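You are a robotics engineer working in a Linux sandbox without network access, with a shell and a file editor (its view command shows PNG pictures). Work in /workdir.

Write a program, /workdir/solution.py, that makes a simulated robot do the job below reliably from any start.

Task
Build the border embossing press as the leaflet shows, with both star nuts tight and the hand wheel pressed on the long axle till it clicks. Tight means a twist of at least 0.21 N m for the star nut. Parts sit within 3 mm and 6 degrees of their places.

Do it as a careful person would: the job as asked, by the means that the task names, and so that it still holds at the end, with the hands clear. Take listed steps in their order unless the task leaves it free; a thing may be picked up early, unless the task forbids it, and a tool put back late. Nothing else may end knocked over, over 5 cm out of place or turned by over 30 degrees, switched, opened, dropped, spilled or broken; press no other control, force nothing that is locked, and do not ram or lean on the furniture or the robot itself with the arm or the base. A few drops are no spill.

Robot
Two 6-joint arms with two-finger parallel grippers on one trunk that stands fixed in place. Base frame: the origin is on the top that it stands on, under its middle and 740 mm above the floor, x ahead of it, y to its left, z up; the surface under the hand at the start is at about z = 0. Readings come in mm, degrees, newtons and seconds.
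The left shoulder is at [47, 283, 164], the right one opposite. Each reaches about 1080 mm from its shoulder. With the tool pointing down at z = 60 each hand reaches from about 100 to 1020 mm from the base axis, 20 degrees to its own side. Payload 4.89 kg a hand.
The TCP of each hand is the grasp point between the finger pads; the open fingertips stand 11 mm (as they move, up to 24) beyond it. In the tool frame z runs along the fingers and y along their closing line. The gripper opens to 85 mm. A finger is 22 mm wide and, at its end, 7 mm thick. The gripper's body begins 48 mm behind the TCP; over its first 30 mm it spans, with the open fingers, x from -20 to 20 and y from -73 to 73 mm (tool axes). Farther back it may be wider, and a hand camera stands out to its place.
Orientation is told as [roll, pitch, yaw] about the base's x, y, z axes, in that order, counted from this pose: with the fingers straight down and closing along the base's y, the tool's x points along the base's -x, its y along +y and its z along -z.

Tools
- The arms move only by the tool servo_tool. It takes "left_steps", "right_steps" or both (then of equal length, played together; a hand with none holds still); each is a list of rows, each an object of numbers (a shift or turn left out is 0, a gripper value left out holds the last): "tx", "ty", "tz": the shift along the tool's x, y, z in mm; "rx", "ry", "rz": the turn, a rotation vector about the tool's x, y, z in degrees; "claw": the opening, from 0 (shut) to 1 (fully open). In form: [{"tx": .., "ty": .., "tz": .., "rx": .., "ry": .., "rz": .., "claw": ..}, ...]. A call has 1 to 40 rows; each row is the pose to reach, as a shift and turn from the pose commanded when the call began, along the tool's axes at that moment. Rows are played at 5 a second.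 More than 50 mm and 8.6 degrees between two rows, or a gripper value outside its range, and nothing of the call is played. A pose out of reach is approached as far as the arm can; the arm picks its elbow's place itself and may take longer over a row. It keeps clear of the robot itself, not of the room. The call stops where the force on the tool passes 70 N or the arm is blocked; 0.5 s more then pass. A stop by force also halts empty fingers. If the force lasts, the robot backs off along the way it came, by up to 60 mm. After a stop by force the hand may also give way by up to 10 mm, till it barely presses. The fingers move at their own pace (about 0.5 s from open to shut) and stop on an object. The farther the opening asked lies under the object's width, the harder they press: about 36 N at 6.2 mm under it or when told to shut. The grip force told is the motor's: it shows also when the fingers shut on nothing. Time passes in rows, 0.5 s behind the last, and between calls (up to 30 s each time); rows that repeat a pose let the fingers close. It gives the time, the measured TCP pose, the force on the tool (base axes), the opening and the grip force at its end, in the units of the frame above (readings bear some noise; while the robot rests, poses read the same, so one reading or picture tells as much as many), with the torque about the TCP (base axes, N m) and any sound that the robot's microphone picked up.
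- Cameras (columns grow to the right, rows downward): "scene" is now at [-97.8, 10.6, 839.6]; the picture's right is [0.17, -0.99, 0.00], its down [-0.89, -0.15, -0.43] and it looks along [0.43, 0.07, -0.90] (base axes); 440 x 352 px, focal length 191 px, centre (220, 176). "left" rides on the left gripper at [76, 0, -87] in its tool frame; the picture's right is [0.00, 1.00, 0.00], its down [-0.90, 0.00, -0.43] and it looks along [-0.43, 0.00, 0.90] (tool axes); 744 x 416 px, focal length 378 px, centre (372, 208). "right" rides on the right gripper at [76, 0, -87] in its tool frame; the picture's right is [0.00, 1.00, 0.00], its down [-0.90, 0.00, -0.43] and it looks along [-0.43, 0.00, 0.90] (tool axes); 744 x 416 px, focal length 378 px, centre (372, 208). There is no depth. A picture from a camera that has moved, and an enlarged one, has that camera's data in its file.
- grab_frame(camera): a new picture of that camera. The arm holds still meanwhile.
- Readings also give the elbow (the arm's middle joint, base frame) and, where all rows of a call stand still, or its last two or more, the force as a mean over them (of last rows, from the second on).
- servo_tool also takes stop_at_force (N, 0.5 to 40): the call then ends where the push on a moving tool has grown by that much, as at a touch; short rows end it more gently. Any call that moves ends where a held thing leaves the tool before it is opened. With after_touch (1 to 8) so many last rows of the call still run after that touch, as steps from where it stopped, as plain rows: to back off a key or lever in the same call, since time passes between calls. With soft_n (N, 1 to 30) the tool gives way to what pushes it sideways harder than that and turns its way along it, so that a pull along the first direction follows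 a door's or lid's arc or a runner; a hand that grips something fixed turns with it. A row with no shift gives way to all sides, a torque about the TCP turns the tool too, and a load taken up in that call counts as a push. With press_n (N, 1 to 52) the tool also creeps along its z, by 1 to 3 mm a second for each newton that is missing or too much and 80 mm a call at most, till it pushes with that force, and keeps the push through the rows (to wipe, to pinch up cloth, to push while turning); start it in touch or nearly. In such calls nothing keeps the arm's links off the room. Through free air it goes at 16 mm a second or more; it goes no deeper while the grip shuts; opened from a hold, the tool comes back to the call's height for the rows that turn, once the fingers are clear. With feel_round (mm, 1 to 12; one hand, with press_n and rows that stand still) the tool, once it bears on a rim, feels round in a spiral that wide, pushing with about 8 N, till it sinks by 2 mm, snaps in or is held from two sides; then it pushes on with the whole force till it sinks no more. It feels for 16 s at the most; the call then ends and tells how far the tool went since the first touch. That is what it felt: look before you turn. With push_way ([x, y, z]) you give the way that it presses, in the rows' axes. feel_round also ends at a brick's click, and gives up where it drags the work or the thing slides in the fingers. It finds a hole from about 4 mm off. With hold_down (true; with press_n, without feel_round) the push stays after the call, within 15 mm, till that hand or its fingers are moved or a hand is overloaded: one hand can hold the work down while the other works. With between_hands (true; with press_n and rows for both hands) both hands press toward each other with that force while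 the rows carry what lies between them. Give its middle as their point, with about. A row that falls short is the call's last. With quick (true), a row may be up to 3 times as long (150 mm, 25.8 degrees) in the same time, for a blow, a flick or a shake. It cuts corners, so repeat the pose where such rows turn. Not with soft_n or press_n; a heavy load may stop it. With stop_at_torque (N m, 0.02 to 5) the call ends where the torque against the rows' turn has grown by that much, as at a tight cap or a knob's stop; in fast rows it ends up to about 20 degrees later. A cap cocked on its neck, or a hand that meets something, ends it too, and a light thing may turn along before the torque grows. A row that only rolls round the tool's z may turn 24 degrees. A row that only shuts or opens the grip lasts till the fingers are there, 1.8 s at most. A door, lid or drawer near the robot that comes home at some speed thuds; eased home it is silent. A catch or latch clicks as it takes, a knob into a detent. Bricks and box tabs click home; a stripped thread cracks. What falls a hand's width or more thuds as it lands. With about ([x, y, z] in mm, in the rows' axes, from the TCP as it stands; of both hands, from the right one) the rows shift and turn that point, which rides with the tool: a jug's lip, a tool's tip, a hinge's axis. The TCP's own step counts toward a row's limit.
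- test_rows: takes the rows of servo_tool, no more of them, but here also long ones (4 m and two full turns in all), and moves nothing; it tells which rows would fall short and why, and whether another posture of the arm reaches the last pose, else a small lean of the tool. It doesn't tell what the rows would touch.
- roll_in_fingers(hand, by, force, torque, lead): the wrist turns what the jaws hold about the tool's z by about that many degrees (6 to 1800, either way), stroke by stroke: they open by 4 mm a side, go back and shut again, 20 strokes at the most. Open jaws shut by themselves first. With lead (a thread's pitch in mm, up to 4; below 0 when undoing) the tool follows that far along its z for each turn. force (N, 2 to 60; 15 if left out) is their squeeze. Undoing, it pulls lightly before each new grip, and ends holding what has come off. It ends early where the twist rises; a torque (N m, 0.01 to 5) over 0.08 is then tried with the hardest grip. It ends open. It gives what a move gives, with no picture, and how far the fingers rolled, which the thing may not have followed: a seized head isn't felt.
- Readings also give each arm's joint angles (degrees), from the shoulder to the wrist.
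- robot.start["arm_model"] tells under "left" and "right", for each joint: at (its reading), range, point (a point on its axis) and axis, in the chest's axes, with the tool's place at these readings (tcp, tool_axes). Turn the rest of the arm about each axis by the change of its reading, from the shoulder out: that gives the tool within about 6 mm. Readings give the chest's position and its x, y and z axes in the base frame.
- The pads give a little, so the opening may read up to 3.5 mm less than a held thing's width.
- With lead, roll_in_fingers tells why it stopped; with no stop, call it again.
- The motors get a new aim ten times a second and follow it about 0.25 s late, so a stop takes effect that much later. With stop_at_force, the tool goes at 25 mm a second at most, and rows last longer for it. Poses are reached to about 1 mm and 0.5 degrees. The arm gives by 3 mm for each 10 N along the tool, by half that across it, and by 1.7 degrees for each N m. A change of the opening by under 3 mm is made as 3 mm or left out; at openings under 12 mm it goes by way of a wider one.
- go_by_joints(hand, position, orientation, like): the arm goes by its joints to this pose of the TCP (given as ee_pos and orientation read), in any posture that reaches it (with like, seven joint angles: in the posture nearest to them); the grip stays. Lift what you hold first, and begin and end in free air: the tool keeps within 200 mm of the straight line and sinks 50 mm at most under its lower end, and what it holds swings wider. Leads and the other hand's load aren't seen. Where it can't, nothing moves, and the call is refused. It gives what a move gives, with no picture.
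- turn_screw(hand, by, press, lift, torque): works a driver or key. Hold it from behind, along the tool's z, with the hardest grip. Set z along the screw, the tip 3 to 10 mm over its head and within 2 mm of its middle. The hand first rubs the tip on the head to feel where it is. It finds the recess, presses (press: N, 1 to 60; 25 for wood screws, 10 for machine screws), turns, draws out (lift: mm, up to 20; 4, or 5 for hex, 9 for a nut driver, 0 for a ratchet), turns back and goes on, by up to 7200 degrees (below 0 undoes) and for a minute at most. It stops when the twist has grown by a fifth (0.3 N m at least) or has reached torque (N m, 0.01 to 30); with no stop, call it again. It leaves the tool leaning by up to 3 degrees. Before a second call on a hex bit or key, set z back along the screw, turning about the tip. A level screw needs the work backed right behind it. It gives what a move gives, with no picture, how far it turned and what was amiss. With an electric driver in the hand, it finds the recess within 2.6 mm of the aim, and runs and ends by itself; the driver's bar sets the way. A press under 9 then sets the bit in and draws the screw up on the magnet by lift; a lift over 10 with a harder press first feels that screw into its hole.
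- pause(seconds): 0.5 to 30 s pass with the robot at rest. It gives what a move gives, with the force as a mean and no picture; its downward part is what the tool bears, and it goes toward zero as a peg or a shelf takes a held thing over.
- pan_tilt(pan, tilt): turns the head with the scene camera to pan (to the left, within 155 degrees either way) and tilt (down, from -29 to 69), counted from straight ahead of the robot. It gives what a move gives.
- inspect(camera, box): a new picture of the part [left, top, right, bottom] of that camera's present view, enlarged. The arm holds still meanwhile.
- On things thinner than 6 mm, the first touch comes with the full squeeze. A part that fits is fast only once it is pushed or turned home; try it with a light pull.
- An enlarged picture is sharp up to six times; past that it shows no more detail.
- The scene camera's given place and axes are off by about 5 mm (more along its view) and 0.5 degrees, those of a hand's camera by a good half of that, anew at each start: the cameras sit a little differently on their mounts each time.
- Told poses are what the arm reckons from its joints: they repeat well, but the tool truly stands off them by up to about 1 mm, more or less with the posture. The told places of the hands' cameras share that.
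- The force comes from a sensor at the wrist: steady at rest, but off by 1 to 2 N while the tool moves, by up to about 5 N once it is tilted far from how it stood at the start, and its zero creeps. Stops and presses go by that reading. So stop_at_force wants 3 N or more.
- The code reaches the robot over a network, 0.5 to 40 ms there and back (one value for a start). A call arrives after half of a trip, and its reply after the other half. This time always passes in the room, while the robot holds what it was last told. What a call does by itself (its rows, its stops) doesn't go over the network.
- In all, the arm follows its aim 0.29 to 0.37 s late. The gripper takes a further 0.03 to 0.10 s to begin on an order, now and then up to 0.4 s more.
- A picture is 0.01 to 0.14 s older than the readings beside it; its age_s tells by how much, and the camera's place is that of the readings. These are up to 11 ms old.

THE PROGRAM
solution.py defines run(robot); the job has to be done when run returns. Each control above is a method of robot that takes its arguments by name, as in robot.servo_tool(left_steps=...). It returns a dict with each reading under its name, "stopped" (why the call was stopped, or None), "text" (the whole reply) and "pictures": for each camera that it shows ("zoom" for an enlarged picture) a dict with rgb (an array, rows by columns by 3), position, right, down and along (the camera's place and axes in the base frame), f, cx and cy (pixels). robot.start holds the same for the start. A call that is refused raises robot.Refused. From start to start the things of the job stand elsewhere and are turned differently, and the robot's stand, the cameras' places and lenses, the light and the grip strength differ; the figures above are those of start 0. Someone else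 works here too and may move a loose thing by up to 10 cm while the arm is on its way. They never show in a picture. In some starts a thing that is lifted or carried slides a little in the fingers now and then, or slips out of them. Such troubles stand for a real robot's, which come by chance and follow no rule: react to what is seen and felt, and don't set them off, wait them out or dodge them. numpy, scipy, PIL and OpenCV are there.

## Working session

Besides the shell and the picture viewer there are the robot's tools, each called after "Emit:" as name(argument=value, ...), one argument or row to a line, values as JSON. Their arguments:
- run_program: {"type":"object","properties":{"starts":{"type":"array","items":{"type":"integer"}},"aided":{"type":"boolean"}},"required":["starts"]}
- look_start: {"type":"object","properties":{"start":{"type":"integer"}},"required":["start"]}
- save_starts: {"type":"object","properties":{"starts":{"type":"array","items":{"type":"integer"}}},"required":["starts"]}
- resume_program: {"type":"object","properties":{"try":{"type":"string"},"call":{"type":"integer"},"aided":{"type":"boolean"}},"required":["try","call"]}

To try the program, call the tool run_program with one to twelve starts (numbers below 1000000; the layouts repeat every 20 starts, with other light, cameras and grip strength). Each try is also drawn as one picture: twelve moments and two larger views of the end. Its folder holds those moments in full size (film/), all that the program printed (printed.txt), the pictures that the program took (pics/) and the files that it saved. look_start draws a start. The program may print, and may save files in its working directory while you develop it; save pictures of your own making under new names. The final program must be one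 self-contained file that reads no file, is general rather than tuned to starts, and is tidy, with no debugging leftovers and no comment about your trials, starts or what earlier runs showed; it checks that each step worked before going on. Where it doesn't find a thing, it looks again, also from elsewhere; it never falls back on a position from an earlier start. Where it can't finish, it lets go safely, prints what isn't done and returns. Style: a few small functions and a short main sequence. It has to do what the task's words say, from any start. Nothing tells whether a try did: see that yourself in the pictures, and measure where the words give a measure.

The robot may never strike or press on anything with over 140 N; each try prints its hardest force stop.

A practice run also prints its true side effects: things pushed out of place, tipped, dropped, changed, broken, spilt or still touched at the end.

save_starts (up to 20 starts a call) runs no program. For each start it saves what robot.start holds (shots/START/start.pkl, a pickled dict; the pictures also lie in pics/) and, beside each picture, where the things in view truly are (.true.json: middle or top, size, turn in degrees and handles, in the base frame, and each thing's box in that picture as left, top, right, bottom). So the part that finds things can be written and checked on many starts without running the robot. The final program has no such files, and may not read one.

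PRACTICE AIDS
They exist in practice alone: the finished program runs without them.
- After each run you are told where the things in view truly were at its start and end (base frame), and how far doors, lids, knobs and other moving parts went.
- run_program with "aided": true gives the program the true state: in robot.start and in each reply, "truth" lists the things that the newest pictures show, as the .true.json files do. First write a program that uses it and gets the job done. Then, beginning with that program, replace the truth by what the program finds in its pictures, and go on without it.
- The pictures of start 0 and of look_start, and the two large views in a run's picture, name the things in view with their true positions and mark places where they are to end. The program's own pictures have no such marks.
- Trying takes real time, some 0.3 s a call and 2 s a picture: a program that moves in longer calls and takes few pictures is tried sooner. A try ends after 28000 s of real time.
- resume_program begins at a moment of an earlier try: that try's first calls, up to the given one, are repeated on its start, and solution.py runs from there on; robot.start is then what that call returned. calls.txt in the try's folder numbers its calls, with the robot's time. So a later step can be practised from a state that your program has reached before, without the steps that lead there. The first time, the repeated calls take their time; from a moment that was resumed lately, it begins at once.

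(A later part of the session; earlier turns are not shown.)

```bash
cd /workdir; cat src/10_base.py src/40_arm.py; cat dev/dbg.py; cat dev/x_drop.py; cat dev/ed.py; cat dev/lg.sh
```

```text
"""Builds the border embossing press with two arms and their hand cameras.

Lengths are in mm, angles in degrees, and a pose is a 4 x 4 matrix in the base frame.
"""
import collections
import functools
import heapq
import itertools
from typing import NamedTuple

import cv2
import numpy as np
from scipy.optimize import least_squares
from scipy.spatial import ConvexHull, KDTree
from scipy.spatial.transform import Rotation

X, Y, Z = np.eye(3)


class Trouble(Exception):
    """A step did not go as planned."""


# ---------------------------------------------------------------- poses

def unit(v):
    v = np.asarray(v, float)
    return v / (np.linalg.norm(v, axis=-1, keepdims=True) + 1e-12)


def turn(vector):
    """The rotation matrix of a rotation vector."""
    return cv2.Rodrigues(np.radians(np.asarray(vector, float)))[0]


def turn_vector(rotation):
    return Rotation.from_matrix(rotation).as_rotvec(degrees=True)


def angle(a, b):
    return np.degrees(np.arccos(np.clip(unit(a) @ unit(b), -1, 1)))


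def swing(a, b):
    """The least rotation that takes direction a to direction b."""
    axis = np.cross(unit(a), unit(b))
    if np.linalg.norm(axis) < 1e-6:
        axis = np.cross(a, X if abs(unit(a)[0]) < 0.9 else Y)
    return turn(unit(axis) * angle(a, b))


def from_line(points, a, b):
    """The least distance of the points from the stretch between a and b."""
    along = np.clip((points - a) @ (b - a) / ((b - a) @ (b - a)), 0, 1)
    return np.linalg.norm(points - a - along[:, None] * (b - a), axis=1).min()


def pose(position=(0, 0, 0), rotation=np.eye(3)):
    result = np.eye(4)
    result[:3, :3], result[:3, 3] = rotation, position
    return result


def inv(p):
    return pose(-p[:3, :3].T @ p[:3, 3], p[:3, :3].T)


def apply(p, points):
    return np.asarray(points, float) @ p[:3, :3].T + p[:3, 3]


def shifted(p, by):
    return pose(p[:3, 3] + by, p[:3, :3])


def difference(a, b):
    """The shift and the turn (base axes) that lead from pose a to pose b."""
    return np.r_[b[:3, 3] - a[:3, 3], turn_vector(b[:3, :3] @ a[:3, :3].T)]


def nudged(p, by):
    return pose(p[:3, 3] + by[:3], turn(by[3:]) @ p[:3, :3])


# ---------------------------------------------------------------- the arms

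TOOL_DOWN = np.diag([-1.0, 1, -1])
CAMERA = pose((76, 0, -87), np.column_stack([Y, turn(-25.5 * Y) @ -X, turn(-25.5 * Y) @ Z]))
FULL_GAP, EMPTY = 85, 5
LAG = np.repeat((0.9, 0.45), 3)  # how far the tool may rest from its commanded pose
MAST = np.array([-100, 0])
# The arm's heading, its last joint's angle, points on its wrist, and how far it is from its limits.
Posture = collections.namedtuple("Posture", "heading twist wrist slack")


def fingertip(gap):
    """How far the fingertips stand beyond the TCP."""
    return np.interp(gap, (0, 21, 35, 51, 68, 85), (24, 23.3, 22, 19.5, 15.8, 11))


def hand_pieces(gap):
    tip, pieces = fingertip(gap), []
    for j in both(1):
        y = j * (gap / 2 + np.array([0, 7, 14, 31]))
        pieces += [box(both(11), y[:2], (tip - 37.5, tip)), box(both(8), y[1:3], (tip - 40, tip - 6))]
        pieces.append(np.vstack([box(both(15), y[[0, 2]], [tip - 38]), box(both(15), y[[0, 3]], [tip - 47]),
                                 box(both(18), (7 * j, 70 * j), (-95, -68))]))
    return pieces + [box(both(16), both(20), (-95, -49)), cylinder(39, -142 * Z, -97 * Z, 12),
                     box((-54, -30), both(17), (-120, -85)), box((66, 97), both(13), (-117, -84))]


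@functools.cache
def hand_shape(gap):
    return Solid(hand_pieces(gap), step=5)


@functools.cache
def finger_shape(gap):
    """The fingers as the hand's camera sees them, with a margin."""
    return Solid([piece + 0.8 * np.sign(piece - piece.mean(axis=0)) for piece in hand_pieces(gap)[:6]])


def tool_axes(pointing, yaw):
    return swing(-Z, pointing) @ turn(yaw * Z) @ TOOL_DOWN


class Arm:
    """One arm with its gripper and camera."""

    def __init__(self, robot, side):
        self.robot, self.side = robot, side
        self.foot = np.add(robot.start["arm_model"][side]["point"][0], robot.start["chest position"])
        self.sign = np.sign(self.foot[1])
        self.mount = np.eye(4)  # how the camera truly sits, relative to where it is told to be
        self.blue = np.zeros(3)  # the board's colour in this camera
        self.held, self.hold = None, None  # the part in the fingers, and the tool's pose in that part's axes
        self.width = 0  # the gap at which it is held
        self.aim = None  # the pose last commanded, which rows count from
        self.sounds = ""
        self.read(robot.start)

    def read(self, reply):
        angles = reply[self.side + "_orientation"]
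        self.pose = pose(reply[self.side + "_ee_pos"],
                         Rotation.from_euler("xyz", angles, degrees=True).as_matrix() @ TOOL_DOWN)
        lag = np.zeros(6) if self.aim is None else difference(self.pose, self.aim)
        self.aim = nudged(self.pose, lag.clip(-LAG, LAG) * (abs(lag) < 3 * LAG))
        self.gap = reply[self.side + "_finger_gap"]
        self.force = np.array(reply[self.side + "_force"])
        self.stopped = reply["stopped"]
        self.sounds += str(reply.get("heard", ""))
        if self.held and self.gap < max(EMPTY, self.width - 6):
            self.width = self.gap
            raise Trouble(f"the {self.held.kind.name} has slipped")

    def posture(self, tool):
        """How the arm stands for a pose of the tool."""
        pointing = tool[:3, 2]
        wrist = tool[:3, 3] - 242 * pointing
        dx, dy = (wrist - self.foot)[:2]
        heading = np.arctan2(dy, dx) + self.sign * np.arcsin(min(1, 134 / np.hypot(dx, dy)))
        ahead, left = np.array([[np.cos(heading), np.sin(heading), 0], [-np.sin(heading), np.cos(heading), 0]])
        outward, aside = unit(np.cross(pointing, left)), self.sign * left
        twist = np.degrees(np.arctan2(np.cross(outward, tool[:3, 0]) @ pointing, -outward @ tool[:3, 0]))
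        knee, shoulder = wrist - 100 * outward, self.foot - 137 * aside
        span = np.linalg.norm(knee - shoulder)
        lean = (np.arctan2((knee - shoulder) @ ahead, (knee - shoulder)[2])
                - np.arccos(min(1, (425 ** 2 + span ** 2 - 392 ** 2) / (2 * 425 * span))))
        elbow = shoulder + 425 * (np.sin(lean) * ahead + np.cos(lean) * Z)
        hand = apply(tool, hand_shape(FULL_GAP).corners)
        points = np.array([wrist + 70 * pointing, wrist, wrist - 25 * pointing, wrist + 20 * outward, knee,
                           knee + 65 * aside, knee + 130 * aside])
        slack = min(span - 158, 790 - span, 166 - abs(twist), np.linalg.norm(elbow[:2] - MAST) - 150,
                    from_line(hand, shoulder, elbow) - 95, from_line(hand, self.foot, self.foot * (1, 1, 0)) - 115,
                    from_line(hand, elbow + 130 * aside, knee + 126 * aside) - 88,
                    np.linalg.norm((np.vstack([hand, points]) - self.foot * (1, -1, 1))[:, :2], axis=1).min() - 240)
        return Posture(np.degrees(heading), twist, points, slack)

    def yaw(self, tool):
        """The tool's yaw, counted so that it doesn't jump within the last joint's range."""
        flat = swing(tool[:3, 2], -Z) @ tool[:3, :3] @ TOOL_DOWN
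        rough = sum(self.posture(tool)[:2])
        return rough + (np.degrees(np.arctan2(flat[1, 0], flat[0, 0])) - rough + 180) % 360 - 180

    def line(self, start, end, step=40):
        """Poses along the straight way between two poses, close enough together to be rows."""
        yaws = self.yaw(start), self.yaw(end)
        shift = end[:3, 3] - start[:3, 3]
        count = int(max(np.linalg.norm(shift) / step, np.hypot(angle(start[:3, 2], end[:3, 2]) * 1.3,
                                                               yaws[1] - yaws[0]) / 7) - 1e-6) + 1
        return [pose(start[:3, 3] + t * shift, tool_axes((1 - t) * start[:3, 2] + t * end[:3, 2],
                                                         (1 - t) * yaws[0] + t * yaws[1]))
                for t in np.arange(1, count + 1) / count]

    def rows(self, poses, gap=None):
        rows, twist = [], np.zeros(3)
        for step in (inv(self.aim) @ tool for tool in poses):
            short = turn_vector(step[:3, :3])
            twist = min((short, short - 360 * unit(short)), key=lambda way: np.linalg.norm(way - twist))
            rows.append(dict(zip(("tx", "ty", "tz", "rx", "ry", "rz"), np.r_[step[:3, 3], twist].tolist())))
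            if gap is not None:
                rows[-1]["claw"] = float(np.clip(gap / FULL_GAP, 0, 1))
        return {self.side + "_steps": rows}

    def play(self, poses, gap=None, **options):
        """Moves through the poses; tells whether it got to the end without a stop."""
        for i in range(0, len(poses), 40):
            reply = self.robot.servo_tool(**self.rows(poses[i:i + 40], gap), **options)
            self.aim = poses[i:i + 40][-1]
            self.read(reply)
            if self.stopped:
                return False
        return True

    def travel(self, poses, gap):
        """Moves through poses in free air; if something is in the way after all, it backs off the way it came."""
        way = [self.aim] + poses
        if not self.play(poses, gap):
            reached = np.argmin([np.linalg.norm(difference(self.pose, tool)) for tool in way])
            for tool in way[:max(reached, 1)][::-1][:3]:
                self.move(tool, step=20)
            raise Trouble(f"the {self.side} arm has met something on its way")

    def move(self, tool, gap=None, step=40, **options):
        return self.play(self.line(self.aim, tool, step) + [tool], gap, **options)

    def shift(self, by, step=40, **options):
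        return self.move(shifted(self.aim, by), step=step, **options)

    def grip(self, gap):
        self.play([self.aim], gap)

    def roll(self, by, **options):
        """Turns what is between the fingers about the tool's axis; tells how far."""
        reply = self.robot.roll_in_fingers(hand=self.side, by=by, **options)
        self.aim = None
        self.read(reply)
        return abs(reply["fingers rolled"])

    def feel(self):
        self.read(self.robot.pause(seconds=0.5))

    def part_pose(self):
        return self.pose @ inv(self.hold)

    def settle(self, tool, point=0 * Z, slack=0.55):
        """Takes out what is left of the way to a pose, at a point in the tool's axes; tells whether it is there.

        The arm moves in steps of a millimetre, so the corrections are whole millimetres too.
        """
        for _ in range(3):
            error = np.r_[apply(tool, point) - apply(self.pose, point), difference(self.pose, tool)[3:]]
            if np.all(abs(error) < slack * np.repeat((1, 0.6), 3)):
                break
            if np.linalg.norm(self.force) > 20:
                return False
            twist = error[3:] * (abs(error[3:]) > 0.6 * slack)
            shift = error[:3] - np.cross(np.radians(twist), self.pose[:3, :3] @ point)
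            if not self.move(nudged(self.aim, np.r_[shift.round(), twist]), step=10, stop_at_force=15):
                return False
        return abs(difference(self.pose, tool)).max() < 4

    def reaches(self, poses):
        keep = np.unique(np.linspace(len(poses) - 1, 0, min(len(poses), 30)).round().astype(int))
        return "fall short" not in self.robot.test_rows(**self.rows([poses[i] for i in keep]))["text"]

    def view(self, middle=None, half=None):
        """A picture from the hand's camera; enlarged to about half mm around a point if one is given."""
        if middle is None:
            reply, name = self.robot.grab_frame(camera=self.side), self.side
        else:
            reply, name = self.robot.inspect(camera=self.side, box=self.region(middle, half)), "zoom"
        return View(reply["pictures"][name], self.mount, [(finger_shape(round(self.gap)), self.pose)], self.blue)

    def region(self, middle, half):
        whole = self.robot.start["pictures"][self.side]
        size = np.array(whole["rgb"].shape[1::-1])
        local = apply(inv(self.pose @ CAMERA @ self.mount), middle)
        scale = whole["f"] / max(local[2], 1)
        extent = size / 2 * np.clip(scale * half / (size[1] / 2), 1 / 6, 1)
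        pixel = np.clip(scale * local[:2] + (whole["cx"], whole["cy"]), extent, size - extent)
        return [int(v) for v in np.r_[pixel - extent, pixel + extent].round()]


def eye_of(tool):
    return (tool @ CAMERA)[:3, 3]


def looking(target, distance, slant, yaw):
    """The tool pose whose camera faces the target from that distance, so many degrees off the vertical."""
    rotation = turn(yaw * Z) @ turn((25.5 - slant) * Y) @ TOOL_DOWN
    return pose(target - rotation @ (CAMERA[:3, 3] + distance * CAMERA[:3, 2]), rotation)




import pickle, time, os
_CALLS=[0]; _T0=time.time()
def note(*a):
    def f(x):
        if isinstance(x,np.ndarray): return np.round(x,1).tolist()
        if isinstance(x,(float,np.floating)): return round(float(x),2)
        if isinstance(x,(tuple,list)): return [f(y) for y in x]
        return x
    with open('log.txt','a') as o: print(f'[{_CALLS[0]}]',*[f(x) for x in a],file=o,flush=True)
_print=print
def print(*a,**k):
    if 'file' not in k: note('PRINT',*a)
    _print(*a,**k)
def keep(views,things,others=()):
    ims=[]
    for view in views:
        im=cv2.resize(view.rgb[:,:,::-1].copy(),(744,416)); k=744/view.size[0]
        for s,p in things:
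            for u,v in view.project(visible_edges(view,s,p,[o for o in list(others)+things if o[0] is not s])[0]): cv2.circle(im,(int(((u+.5)*k-.5)*16),int(((v+.5)*k-.5)*16)),10,(0,255,0),-1,cv2.LINE_AA,4)
        ims.append(im[::-1,::-1])
    if ims: cv2.imwrite(f'k{_CALLS[0]:03d}.jpg',np.hstack(ims),[1,80])
_B=[None]
def state(w):
    b=w.bench
    return dict(calls=_CALLS[0],arms=[dict(mount=a.mount,blue=a.blue,hold=a.hold,foot=a.foot,held=a.held and b.things.index(a.held)) for a in w.arms],
        board=b.board,bare=np.packbits(b.bare),frame=b.frame,leaflet=b.fixed[-1][1],borders=[p for _,p in b.borders],clutter=[(s.corners,p) for s,p in b.clutter],things=[(t.kind.name,t.pose,bool(t.seat)) for t in b.things])
def dump(views):
    pickle.dump(dict(state=state(_B[0]),views=[dict(told=v.told,mount=v.mount,focal=v.focal,centre=v.centre,png=cv2.imencode('.png',v.rgb)[1],blue=v.blue,tool=v.hand[0][1]) for v in views]),open(f'views_{_CALLS[0]}.pkl','wb'))
class Counted:
    def __init__(s,r): 
        s.r=r; s.start=dict(r.start); s.Refused=r.Refused
        if len(s.start.get('pictures',{}))<3: s.start['pictures']=pickle.load(open('/workdir/shots/0/start.pkl','rb'))['pictures']
    def __getattr__(s,n):
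        def call(**k):
            _CALLS[0]+=1; r=getattr(s.r,n)(**k)
            extra=[l for l in r['text'].split('\n') if not l.startswith(('clock','left_','right_','chest','head ','left joints','right joints','hardest press','stops so far')) and 'changed by as much' not in l and 'every row is in' not in l]
            if extra and n not in ('inspect','grab_frame'): note('  #',n,' / '.join(extra)[:130 if n=='test_rows' else 400])
            return r
        return call
def save(w,name):
    pickle.dump(state(w),open(f'state_{name}.pkl','wb')); note('SAVED',name,'real %.0f cpu %.0f'%(time.time()-_T0,time.process_time()))
def bench_of(st):
    b=Bench.__new__(Bench); K={k.name:k for k in NEEDED}
    b.bare=np.unpackbits(st['bare'])[:GRID[...,0].size].reshape(GRID.shape[:2])>0
    b.board,b.frame=st['board'],st['frame']; b.feet=[(ARM_FOOT,pose(a['foot'])) for a in st['arms']]; b.fixed=b.feet+[(leaflet_shape(424),st['leaflet'])]; b.things=[]; b.clutter=[(Solid([c],step=8),p) for c,p in st.get('clutter',[])]; b.borders=[(BORDER,p) for p in st['borders']]
    for n,p,i in st['things']: b.things.append(Thing(K[n],p)); b.things[-1].seat=min((s for s in SEATS if s.kind is K[n]),key=lambda s:np.linalg.norm(apply(b.frame,s.middle)-p[:3,3])) if i else None
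    return b
def restore(w,path):
    st=pickle.load(open(path,'rb')); st=st.get('state',st); _CALLS[0]=st['calls']; b=w.bench=bench_of(st)
    for a,d in zip(w.arms,st['arms']): a.mount,a.blue,a.hold=d['mount'],d['blue'],d['hold']; a.held=None if d['held'] is None else b.things[d['held']]
RESUME=None
def resume(w):
    _B[0]=w
    if RESUME: restore(w,RESUME)
_choose=Builder.choose; _FUT=[0]
def choose(self,seat):
    if _FUT[0]>=2: raise Trouble('given up')
    try: r=_choose(self,seat)
    except Trouble: _FUT[0]+=1; raise
    _FUT[0]=0; return r
Builder.choose=choose
import random
_rng=random.Random(time.time()); _play=Arm.play; _close=Builder.close_on; _install=Builder.install
_D=dict(left=None,done=set(),seat=None)
DROP_P={BRASS:.25,WHITE:.3,BLACK:.3,TRAY:.3,RUBBER:.4,PATTERN:.4,PLATE:.5,NUT:.4,WHEEL:.6}
def install(self,seat):
    _D['seat']=seat; _install(self,seat)
def close_on(self,plan,thing,tool):
    _D['left']=None
    if id(_D['seat']) not in _D['done']:
        _D['done'].add(id(_D['seat']))
        if _rng.random()<DROP_P[thing.kind]: _D['left']=_rng.randint(8,32)
    _close(self,plan,thing,tool)
def play(self,poses,gap=None,**o):
    if self.held and _D['left'] is not None and gap is None and 'press_n' not in o:
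        if o.get('stop_at_force')==6 or o.get('stop_at_force')==4: _D['left']=None
        elif len(poses)>_D['left']:
            k=_D['left']; _D['left']=None; poses=poses[:k+2]; rows=self.rows(poses)
            for r in rows[self.side+'_steps'][k:]: r['claw']=(self.gap+8)/85
            reply=self.robot.servo_tool(**rows,**o); self.aim=poses[-1]; self.read(reply)
            note('DROP',self.held.kind.name,self.part_pose()[:3,3]-_B[0].bench.frame[:3,3])
            return _play(self,[self.aim],0)
        else: _D['left']-=len(poses)
    return _play(self,poses,gap,**o)
Arm.play=play; Builder.close_on=close_on; Builder.install=install
import glob
def _p(path): return path if '/' in path else glob.glob('/workdir/src/'+path+'*')[0]
def sub(path, old, new, count=1):
    path=_p(path); s=open(path).read(); assert old in s, (path, old); open(path,'w').write(s.replace(old,new,count))
def between(path, start, end, new):
    path=_p(path); s=open(path).read(); a=s.index(start); b=s.index(end,a+1) if end else len(s); open(path,'w').write(s[:a]+new+s[b:])
#!/bin/bash
# lg.sh run [from [to]]: the log without the routine lines
f=$(ls -d /workdir/runs/$1*/ | head -1)log.txt
awk -v a=${2:-0} -v b=${3:-99999} '{n=substr($1,2)+0; if(n>=a&&n<=b) print}' $f | grep -vE "${X:-  frame |  part |  error }" | sed -E 's/; the commanded pose.*//; s/, / /g; s/\.0\b//g; s/# test_rows (left|right).*\(row [0-9]+: ([^;]*).*/# test \1 \2/' | cut -c1-${W:-190} | uniq -c -f1 | sed -E 's/^ +1 //; s/^ +([0-9]+) /\1x /'
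```

```bash
cd /workdir; cat src/20_solid.py src/25_parts.py src/30_fit.py src/35_search.py
```

```text
# ---------------------------------------------------------------- shapes

class Solid:
    """A shape made of convex pieces, with sample points along its edges and printed or drilled marks."""

    def __init__(self, pieces, marks=(), step=1.5):
        self.pieces = [np.asarray(piece, float) for piece in pieces]
        hulls = [ConvexHull(piece) for piece in self.pieces]
        self.planes = [np.unique(hull.equations.round(5), axis=0) for hull in hulls]
        self.corners = np.vstack(self.pieces)
        self.radius = np.linalg.norm(self.corners, axis=1).max()
        self.bounds = self.corners.min(axis=0), self.corners.max(axis=0)
        self.step = step
        self.lines = [line for hull in hulls for line in self.hull_edges(hull)]
        self.lines += [(a, b, n, n) for ring, n in marks for a, b in zip(ring, np.roll(ring, 1, 0))]

    @staticmethod
    def hull_edges(hull):
        for i, neighbours in enumerate(hull.neighbors):
            for k, j in enumerate(neighbours):
                n1, n2 = hull.equations[i, :3], hull.equations[j, :3]
                if j > i and n1 @ n2 < 0.9999:
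                    a, b = hull.points[np.delete(hull.simplices[i], k)]
                    yield a, b, n1, n2

    def edges(self):
        """Points on the outer edges: place, direction, both face normals, length, and whether sharp."""
        rows = []
        for a, b, n1, n2 in self.lines:
            length = np.linalg.norm(b - a)
            count = max(1, round(length / self.step))
            rows += [np.r_[a + (b - a) * (i + 0.5) / count, (b - a) / length, n1, n2, length / count]
                     for i in range(count)]
        point, along, n1, n2, length = np.split(np.array(rows), [3, 6, 9, 12], axis=1)
        bend = np.sum(n1 * n2, axis=1, keepdims=True)
        beyond = [point + 0.2 * unit(a - b * bend) - 0.02 * b for a, b in ((n1, n2), (n2, n1))]
        outer = (bend[:, 0] > 0.9999) | ((self.clearance(beyond[0]) > 0) & (self.clearance(beyond[1]) > 0))
        sharp = (bend[:, 0] < 0.8) | (bend[:, 0] > 0.9999)
        return [v[outer] for v in (point, along, n1, n2, length[:, 0], sharp)]

    def inside(self):
        """Points spread through the shape."""
        points = box(*(np.linspace(low, high, 14)[1:-1] for low, high in zip(*self.bounds)))
        return points[self.clearance(points) < 0]

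    def clearance(self, points):
        """A lower bound of each point's distance from the shape; negative inside."""
        return np.min([(points @ e[:, :3].T + e[:, 3]).max(axis=1) for e in self.planes], axis=0)

    def nearest(self, points, enough):
        """The clearance of the nearest of many points, up to enough."""
        points = points[np.all((points > self.bounds[0] - enough) & (points < self.bounds[1] + enough), axis=1)]
        return min(enough, self.clearance(points).min()) if len(points) else enough

    def hides(self, points, eye):
        """Which of the points this shape hides from the eye."""
        behind = np.zeros(len(points), bool)
        for e in self.planes:
            near, far = points @ e[:, :3].T + e[:, 3] + 0.02, e[:, :3] @ eye + e[:, 3] + 0.02
            cut = near / (near - far + 1e-12)
            enter = np.where(near > far, cut, 0).max(axis=1).clip(0)
            leave = np.where(near > far, 1, cut).min(axis=1)
            behind |= enter < leave
        return behind


def hidden(points, eye, things):
    """Which of the points the things, as (solid, pose), hide from the eye."""
    return np.any([solid.hides(apply(inv(place), points), apply(inv(place), eye)) for solid, place in things], axis=0)


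def box(xs, ys, zs):
    return np.array(list(itertools.product(xs, ys, zs)), float)


def both(value):
    return -value, value


def circle(radius, centre=(0, 0, 0), axis=Z, sides=24):
    a = np.arange(sides) * 2 * np.pi / sides
    return radius * np.c_[np.cos(a), np.sin(a), 0 * a] @ swing(Z, axis).T + centre


def cylinder(radius, start, end, sides=24):
    axis = np.subtract(end, start)
    return np.vstack([circle(radius, centre, axis, sides) for centre in (start, end)])


def star(points, outer, inner, half_heights, axis=Z):
    tips, dips = circle(outer, sides=points), circle(inner, sides=2 * points)[1::2]
    return [np.array([p + z * Z for p in (0 * Z, dips[k - 1], tips[k], dips[k]) for z in half_heights])
            @ swing(Z, axis).T for k in range(points)]


def block_shape(height, grooved):
    """A bearing block: four flanges, and a half bore in the top (1) or bottom (-1) faces named."""
    def section(x):
        dip = np.sqrt(max(5.4 ** 2 - x ** 2, 0))
        return [(x, y, s * (height / 2 - dip * (s in grooved))) for y in both(10.5) for s in both(1)]

    xs = np.r_[11.55, 5.4 * np.cos(np.linspace(0, np.pi, 6)), -11.55]
    flanges = [box((11.55 * i, 17 * i), (7.5 * j, 10.5 * j), both(height / 2)) for i in both(1) for j in both(1)]
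    return Solid([section(a) + section(b) for a, b in zip(xs, xs[1:])] + flanges)


def roller_shape(right_axle):
    return Solid([cylinder(14.5, -28.1 * Y, 28.1 * Y), cylinder(7.9, -42.3 * Y, 42.3 * Y),
                  cylinder(4.7, -right_axle * Y, 64 * Y)], step=3)


def rounded_slab(half_x, half_y, height, radius):
    quarter = circle(1, sides=12)[:4, :2]
    return np.unique(np.vstack([box(both(half_x - radius * (1 - out * x)), both(half_y - radius * (1 - out * y)),
                                    (radius * (1 - up), height - radius * (1 - up)))
                                for out, up in quarter for x, y in quarter]).round(6), axis=0)


def frame_shape():
    pieces = [rounded_slab(80.6, 75.4, 17.6, 3.7)]
    for j in both(1):
        wall, stud = (46.6 * j, 59.9 * j), j * STUD
        pieces += [box((12.2 * i, 28 * i), wall, (17, 101.8)) for i in both(1)]
        pieces += [box(both(12.2), wall, (17, 30)), cylinder(4, stud + 101 * Z, stud + 121.3 * Z, 16)]
        pieces += [box((a * j, (a + 4) * j), both(22.5), (17, 26.9)) for a in (33.8, 62.7)]
        pieces += [box((33.8 * j, 66.7 * j), (18.5 * i, 22.5 * i), (17, 26.9)) for i in both(1)]
    return Solid(pieces, [(TRIANGLE, Z)], step=3)


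def tray_shape():
    lips = [box(both(30), (26.35 * j, 29 * j), (17, 25.15)) for j in both(1)]
    return Solid([box(both(30), both(29), (13.45, 17)), box(both(12), both(17.85), (-25.15, 13.45))] + lips, step=2)


def plate_shape():
    holes = [(circle(4.7, j * STUD + 4 * k * Z), k * Z) for j in both(1) for k in both(1)]
    return Solid([box(both(29), both(66.1), both(4))], holes, step=2.5)


def nut_shape():
    return Solid(star(7, 15, 12.9, (-2.5, 8)) + [cylinder(8.5, -8 * Z, -2.5 * Z)],
                 [(circle(4.3, 8 * k * Z), k * Z) for k in both(1)])


def wheel_shape():
    return Solid([piece @ turn(15 * Y) for piece in star(12, 24.15, 22.6, both(10.7), Y)],
                 [(circle(5.15, 10.7 * Y, Y), Y)], step=2)


def leaflet_shape(length):
    return Solid([[(x, y, z) for x, z in ((-96.5, 0), (96.5, 0), (0, 265)) for y in both(length / 2)]], step=8)


def turns(axis, count):
    return [turn(axis * 360 * k / count) for k in range(count)]


class Kind:
    """A sort of part, described in the way round that it sits in the press."""

    def __init__(self, name, colour, solid, alike, grips, spin=None):
        self.name, self.colour, self.solid = name, colour, solid
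        self.alike = [pose(rotation=r) for r in alike]  # the turns that leave it looking the same
        self.grips = grips                              # (closing line, middle, width)
        self.spin = spin                                # the axis about which its turn in the press is free

    def spun_like(self, place, like):
        """The pose, with its free turn taken from another one."""
        if self.spin is None:
            return place
        return pose(place[:3, 3], swing(like[:3, :3] @ self.spin, place[:3, :3] @ self.spin) @ like[:3, :3])


STUD = np.array([20.05, 53.15, 0])
TRIANGLE = np.array([(-43.8, -50.3, 17.6), (-69.4, -63.9, 17.6), (-69.4, -36.8, 17.6)])  # marks the wheel's side
BLOCK_GRIPS = [(Y, 0 * Z, 21), (X, 0 * Z, 34)]
HALF_TURN, EITHER_WAY_UP = turns(Z, 2), [a @ b for a in turns(Z, 2) for b in turns(X, 2)]
BRASS = Kind("brass block", "yellow", block_shape(16, [1]), HALF_TURN, BLOCK_GRIPS + [(Z, 0 * Z, 16)])
WHITE = Kind("white block", "pale", block_shape(30, [1, -1]), EITHER_WAY_UP, BLOCK_GRIPS + [(Z, 0 * Z, 30)])
BLACK = Kind("black block", "dark", block_shape(26, [-1]), HALF_TURN, BLOCK_GRIPS + [(Z, 0 * Z, 26)])
RUBBER = Kind("rubber roller", "dark", roller_shape(82), turns(Y, 24), [(X, 0 * Z, 29)], Y)
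PATTERN = Kind("pattern roller", "yellow", roller_shape(64), [a @ b for a in HALF_TURN for b in turns(Y, 24)],
               [(X, 0 * Z, 29)], Y)
TRAY = Kind("feed tray", "pale", tray_shape(), HALF_TURN, [(Y, 19 * Z, 58), (X, 15 * Z, 60), (X, -6 * Z, 24),
                                                           (Y, -6 * Z, 36)])
PLATE = Kind("top plate", "pink", plate_shape(), HALF_TURN, [(X, 0 * Z, 58)])
NUT = Kind("star nut", "dark", nut_shape(), turns(Z, 7), [(X, 0.75 * X + 3 * Z, 28.5), (Y, 3 * Z, 29.2)], Z)
WHEEL = Kind("hand wheel", "pink", wheel_shape(), turns(Y, 12), [(X, 0 * Z, 46.7), (Y, 0 * Z, 21.4)], Y)
ROLLERS = RUBBER, PATTERN
FRAME = frame_shape()
FRAME_KIND = Kind("frame", "pale", FRAME, HALF_TURN, [])
BOARD_TOP = 9
BOARD = Solid([box(both(165), both(390), (-BOARD_TOP, 0))], step=8)
BORDER = Solid([box(both(900), (0, 200), (0, 900))], step=300)  # of the space that the arms keep to


# ---------------------------------------------------------------- fitting shapes to pictures

class View:
    """A picture with its camera's pose, and the hand's own parts that hide some of it."""

    def __init__(self, picture, mount, hand, blue):
        axes = np.column_stack([picture[key] for key in ("right", "down", "along")])
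        self.told = pose(picture["position"], Rotation.from_matrix(axes).as_matrix())
        self.mount = mount      # how the camera sits, relative to where it is told to be
        self.shift = np.eye(4)  # a correction for this one picture
        self.focal, self.centre = picture["f"], np.array([picture["cx"], picture["cy"]]) - 0.5
        self.rgb = np.asarray(picture["rgb"])
        self.size = np.array(self.rgb.shape[1::-1])
        self.hand, self.blue = list(hand), blue
        self.blurs = {}

    @property
    def camera(self):
        return self.shift @ self.told @ self.mount

    @property
    def eye(self):
        return self.camera[:3, 3]

    def project(self, points):
        local = apply(inv(self.camera), points)
        return self.centre + self.focal * local[..., :2] / np.maximum(local[..., 2:], 1)

    def shows(self, points, margin=2):
        pixels = self.project(points)
        return np.all((pixels > margin) & (pixels < self.size - 1 - margin), axis=-1)

    def sees(self, points, things):
        """Which of the points are in the picture and not behind the fingers or the things."""
        return self.shows(points) & ~hidden(points, self.eye, self.hand + list(things))

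    def scale(self, point):
        """Pixels per mm at that point."""
        return self.focal / max(apply(inv(self.camera), point)[2], 1)

    def hues(self):
        """Warmth, greenness and brightness of each pixel."""
        red, green, blue = cv2.split(cv2.GaussianBlur(np.log(self.rgb.astype(np.float32) + 8), (0, 0), 1))
        return np.dstack([red - blue, green - (red + blue) / 2, (red + green + blue) / 3])

    def tones(self, blur):
        """The picture's logarithmic colours, blurred by about so many pixels."""
        blur = 0.7 * 1.5 ** round(np.log(max(blur, 0.7) / 0.7) / np.log(1.5))
        if blur not in self.blurs:
            self.blurs[blur] = cv2.GaussianBlur(np.log(self.rgb.astype(np.float32) + 25), (0, 0), blur)
        return self.blurs[blur]

    def outline(self, things, grow=0):
        """A mask of the pixels that the things, as (solid, pose), cover."""
        mask = np.zeros(self.size[::-1], np.uint8)
        for solid, place in things:
            for piece in solid.pieces:
                points = apply(place, piece)
                if apply(inv(self.camera), points)[:, 2].min() > 5:
                    pixels = (self.project(points).clip(-20000, 20000) * 16).astype(np.int32)
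                    cv2.fillConvexPoly(mask, cv2.convexHull(pixels), 1, shift=4)
        return cv2.dilate(mask, np.ones((2 * grow + 1,) * 2, np.uint8)) > 0


def sample(image, pixels):
    pixels = pixels.astype(np.float32)
    return cv2.remap(image, pixels[..., 0], pixels[..., 1], cv2.INTER_LINEAR, borderMode=cv2.BORDER_REPLICATE)


def visible_edges(view, solid, place, others=()):
    """The edge points in sight: place, direction, the outward way across the edge, and weight."""
    point, along, n1, n2, length, sharp = solid.edges
    eye = apply(inv(place), view.eye)
    sight = unit(eye - point)
    face1, face2 = np.sum(n1 * sight, axis=1), np.sum(n2 * sight, axis=1)
    rim = face1 * face2 <= 0
    across = np.cross(along, sight)
    foreshortening = np.linalg.norm(across, axis=1)
    across = unit(across) * np.where(np.sum(across * (n1 + n2), axis=1) < 0, -1, 1)[:, None]
    world = apply(place, point)
    index = np.flatnonzero((rim | sharp & (face1 > 0.12) & (face2 > 0.12)) & (foreshortening > 0.25)
                           & view.shows(world))
    index = index[~solid.hides(point[index] + 0.1 * unit(n1 + n2)[index], eye)]
    for other, where in list(others) + view.hand:
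        back = inv(where)
        index = index[~other.hides(apply(back, world[index]), apply(back, view.eye))]
    weight = length * foreshortening * np.where(rim, 1, 0.5)
    return world[index], along[index] @ place[:3, :3].T, across[index] @ place[:3, :3].T, weight[index]


def match_edges(view, solid, place, reach, others=()):
    """For each edge point in sight, how far across it the picture's edge lies and how clear that is."""
    point, along, across, weight = visible_edges(view, solid, place, others)
    if not len(point):
        return point, across, weight, weight, weight
    scale = view.scale(place[:3, 3])
    reach = max(reach, 2.5 / scale)
    tones = view.tones(reach * scale / 6)
    offsets = np.linspace(-reach, reach, 21)
    line = point[:, None] + offsets[:, None] * across[:, None]
    profile = np.mean([sample(tones, view.project(line + k * along[:, None])) for k in (-0.5, 0, 0.5)], axis=0)
    slope = np.linalg.norm(profile[:, 2:] - profile[:, :-2], axis=2) * 2.5
    before, here, after = slope[:, :-2], slope[:, 1:-1], slope[:, 2:]
    clear = np.where((here >= before) & (here > after), here / (here + 0.15), 0)
    best = np.argmax(clear * np.exp(-(offsets[2:-2] / reach) ** 2), axis=1)
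    before, here, after, clear = (v[np.arange(len(best)), best] for v in (before, here, after, clear))
    fine = ((after - before) / (4 * here - 2 * before - 2 * after + 1e-9)).clip(-0.5, 0.5)
    return point, across, offsets[2 + best] + fine * reach / 10, clear, weight


def edge_equations(view, solid, place, reach, others=()):
    """Weighted linear equations of a small move of the thing and of the camera on its mount."""
    point, across, miss, clear, weight = match_edges(view, solid, place, reach, others)
    weight = np.sqrt(weight * clear ** 2 / (1 + (3 * miss / max(reach, 0.6)) ** 2))
    thing = np.c_[across, np.radians(np.cross(point - place[:3, 3], across))]
    axes = view.camera[:3, :3]
    camera = -np.c_[across @ axes, np.radians(np.cross(point - view.eye, across)) @ axes]
    return thing * weight[:, None], camera * weight[:, None], miss * weight


def refine(views, solid, place, others=(), reaches=(4, 3, 2, 2, 2, 1.3, 1.3, 0.8, 0.8), prior=None, firmness=None):
    """Moves a pose till the solid's edges lie on the pictures'; firmness ties it to the prior pose."""
    for reach in reaches:
        equations = [edge_equations(view, solid, place, reach, others) for view in views]
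        matrix = [e[0] for e in equations] + [np.diag([0.3] * 3 + [0.1] * 3)]
        target = [e[2] for e in equations] + [np.zeros(6)]
        if prior is not None:
            matrix.append(firmness)
            target.append(firmness @ difference(place, prior))
        place = nudged(place, np.linalg.lstsq(np.vstack(matrix), np.concatenate(target), rcond=None)[0])
    return place


def agreement(views, solid, place, others=()):
    """The share of the solid's edges in sight that the pictures show, and their length."""
    found = total = 0
    for view in views:
        _, _, miss, clear, weight = match_edges(view, solid, place, 1.2, others)
        slack = max(0.5, 0.8 / view.scale(place[:3, 3]))
        found += weight @ (np.minimum(1, clear / 0.5) ** 2 * np.exp(-(miss / slack) ** 2))
        total += weight.sum()
    return found / (total + 1e-9), total


class Patch:
    """The edges around a point as one view shows them, sorted by direction, for trying out many poses."""

    BINS = 12

    def __init__(self, view, middle, radius, slack):
        self.view, self.middle, self.cell = view, middle, max(0.9, radius / 36)
        self.axes = swing(Z, middle - view.eye)
        self.half, span = int((1.3 * radius + slack) / self.cell) + 2, int(slack / self.cell)
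        grid = np.mgrid[-self.half:self.half + 1, -self.half:self.half + 1].transpose(1, 2, 0) * self.cell
        tones = sample(view.tones(0.6 * self.cell * view.scale(middle)), view.project(middle + grid @ self.axes.T[:2]))
        du, dv = np.gradient(tones, axis=(0, 1))
        tensor = np.sum((du + 1j * dv) ** 2, axis=2)
        strength = np.abs(tensor) / (np.abs(tensor) + 0.04 ** 2)
        ways = np.arange(self.BINS)[:, None, None] * 2 * np.pi / self.BINS
        self.maps = (strength * np.exp(2.5 * (np.cos(np.angle(tensor) - ways) - 1))).astype(np.float32).ravel()
        self.shifts = np.mgrid[-span:span + 1, -span:span + 1].reshape(2, -1).T
        self.limit = self.half - span

    def best_shift(self, solid, rotation):
        """How well the solid, turned so, fits at its best place, and the line of sight to that place."""
        point, _, across, weight = visible_edges(self.view, solid, pose(self.middle, rotation))
        sight, side = (point - self.view.eye) @ self.axes, 2 * self.half + 1
        flat = sight[:, :2] / sight[:, 2:] * np.linalg.norm(self.middle - self.view.eye) / self.cell
        u, v = (flat.round().astype(int).clip(-self.limit, self.limit) + self.half).T
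        way = np.angle(across @ self.axes[:, 0] + 1j * (across @ self.axes[:, 1])) / np.pi * self.BINS
        index = (way.round().astype(int) % self.BINS * side + u) * side + v
        scores = weight @ (self.maps[index[:, None] + self.shifts @ (side, 1)] - 0.4)
        best = np.argmax(scores)
        return scores[best], unit(self.middle + self.axes[:, :2] @ self.shifts[best] * self.cell - self.view.eye)


def crossing(eyes, rays, near):
    """The point closest to the lines of sight."""
    across = [np.eye(3) - np.outer(ray, ray) for ray in rays] + [np.diag([1e-4, 1e-4, 0.02])]
    return np.linalg.solve(sum(across), sum(m @ p for m, p in zip(across, [*eyes, near])))


def distinct(rotations, kind, apart):
    """The rotations, without those that look like an earlier one."""
    alike, kept, seen = np.array([a[:3, :3] for a in kind.alike]), [], np.zeros((0, 9))
    for rotation in rotations:
        if not np.any(seen @ rotation.ravel() > 1 + 2 * np.cos(np.radians(apart))):
            kept.append(rotation)
            seen = np.vstack([seen, (rotation @ alike).reshape(-1, 9)])
    return kept


@functools.cache
def resting_ups(kind):
    """The directions in a part that point up when it lies stably on a level top."""
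    hull, faces = ConvexHull(kind.solid.corners), []
    middle = np.average([p.mean(axis=0) for p in kind.solid.pieces], 0, [ConvexHull(p).volume for p in kind.solid.pieces])
    for *normal, offset in np.unique(hull.equations.round(4), axis=0):
        foot = middle - (middle @ normal + offset) * np.array(normal)
        if np.all(hull.equations[:, :3] @ foot + hull.equations[:, 3] < 0.02):
            faces.append(-unit(normal))
    ups = []
    for up in sorted(faces, key=lambda up: -up[2]):
        if all(angle(a[:3, :3] @ up, other) > 10 for a in kind.alike for other in ups):
            ups.append(up)
    return ups


@functools.cache
def attitudes(kind, leaning):
    """Rotations to try: those of a part that lies level, or all that it can have when it leans on something."""
    if leaning:
        return distinct(Rotation.random(12000, 0).as_matrix(), kind, 13)
    return distinct([turn(yaw * Z) @ swing(up, Z) for up in resting_ups(kind) for yaw in range(0, 360, 10)], kind, 8)


def fit_quality(views, solid, place, others=()):
    """Evidence for a pose: the length of edges found, less a share of those looked for."""
    share, length = agreement(views, solid, place, others)
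    return (share - 0.4) * length


def search(views, kind, middle, rotations, others=(), tries=5):
    """The best fitting pose of a part near a point, out of the given rotations."""
    solid = kind.solid
    patches = [Patch(view, middle, solid.radius, 6 + 0.3 * solid.radius) for view in views]
    guesses = []
    for rotation in rotations:
        scores, rays = zip(*(patch.best_shift(solid, rotation) for patch in patches))
        point = crossing([view.eye for view in views], rays, middle)
        apart = max(np.linalg.norm(np.cross(point - view.eye, ray)) for view, ray in zip(views, rays))
        guesses.append((sum(scores) - 4 * max(0, apart - 1.5), pose(point, rotation)))
    guesses.sort(key=lambda guess: -guess[0])
    first = distinct([place[:3, :3] for _, place in guesses[:8 * tries]], kind, 25)[:tries]
    reaches = np.array([3, 2.5, 2, 1.5, 1.2, 0.8, 0.8]) * patches[0].cell
    fits = [refine(views, solid, place, others, reaches) for _, place in guesses[:8 * tries]
            if any(np.array_equal(place[:3, :3], rotation) for rotation in first)]
    fits.sort(key=lambda place: -fit_quality(views, solid, place, others))
    return max((refine(views, solid, place, others, (2, 2, 2, 1.3, 0.8, 0.8)) for place in fits[:2]),
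               key=lambda place: fit_quality(views, solid, place, others))


def track(views, kind, guess, tool_axes, others):
    """The pose of a part that may have slid or pivoted between the pads since it was at the guess."""
    firmness = np.c_[np.zeros((3, 3)), np.diag([1.2, 0.4, 1.2]) @ tool_axes.T]
    pivoted = [turn(by * tool_axes[:, 1]) @ guess[:3, :3] for by in range(-48, 49, 8)]
    pivoted += [guess[:3, :3] @ turn(by * Z) for by in range(-24, 25, 8) if kind is NUT]
    slid = search(views, kind, guess[:3, 3], pivoted, others, tries=2)
    kept, slid = (refine(views, kind.solid, start, others, prior=start, firmness=firmness) for start in (guess, slid))
    (share_kept, _), (share_slid, _) = (agreement(views, kind.solid, place, others) for place in (kept, slid))
    place = slid if share_slid > max(share_kept + 0.06, 0.5) else kept
    return kind.spun_like(place, guess) if kind in ROLLERS else place


def fit_frame(view, guess, others=()):
    """The frame's pose in one view, from a guess that may be several mm off."""
    ray = Patch(view, guess[:3, 3], 125, 14).best_shift(FRAME, guess[:3, :3])[1]
    place = pose(view.eye + ray * np.linalg.norm(guess[:3, 3] - view.eye), guess[:3, :3])
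    return refine([view], FRAME, place, others, (4, 3, 3, 2, 2, 1.3, 1.3, 0.8, 0.8))


def calibrate(views, guess):
    """The camera's true seat on its mount and the frame's pose, from views with the hand held differently."""
    seen = [inv(view.camera) @ fit_frame(view, guess) for view in views]

    def misfit(x):
        mount, frame = nudged(np.eye(4), x[:6]), nudged(guess, x[6:])
        errors = [difference(view.told @ mount @ one, frame) / (0.3, 0.3, 0.3, 0.1, 0.1, 0.1)
                  for view, one in zip(views, seen)]
        return np.r_[np.ravel(errors), x[:3] / 3, x[3:6] / 0.4, (frame[2, 3] - BOARD_TOP) / 0.3]

    x = least_squares(misfit, np.zeros(12), loss="soft_l1").x
    return nudged(np.eye(4), x[:6]), nudged(guess, x[6:])
```

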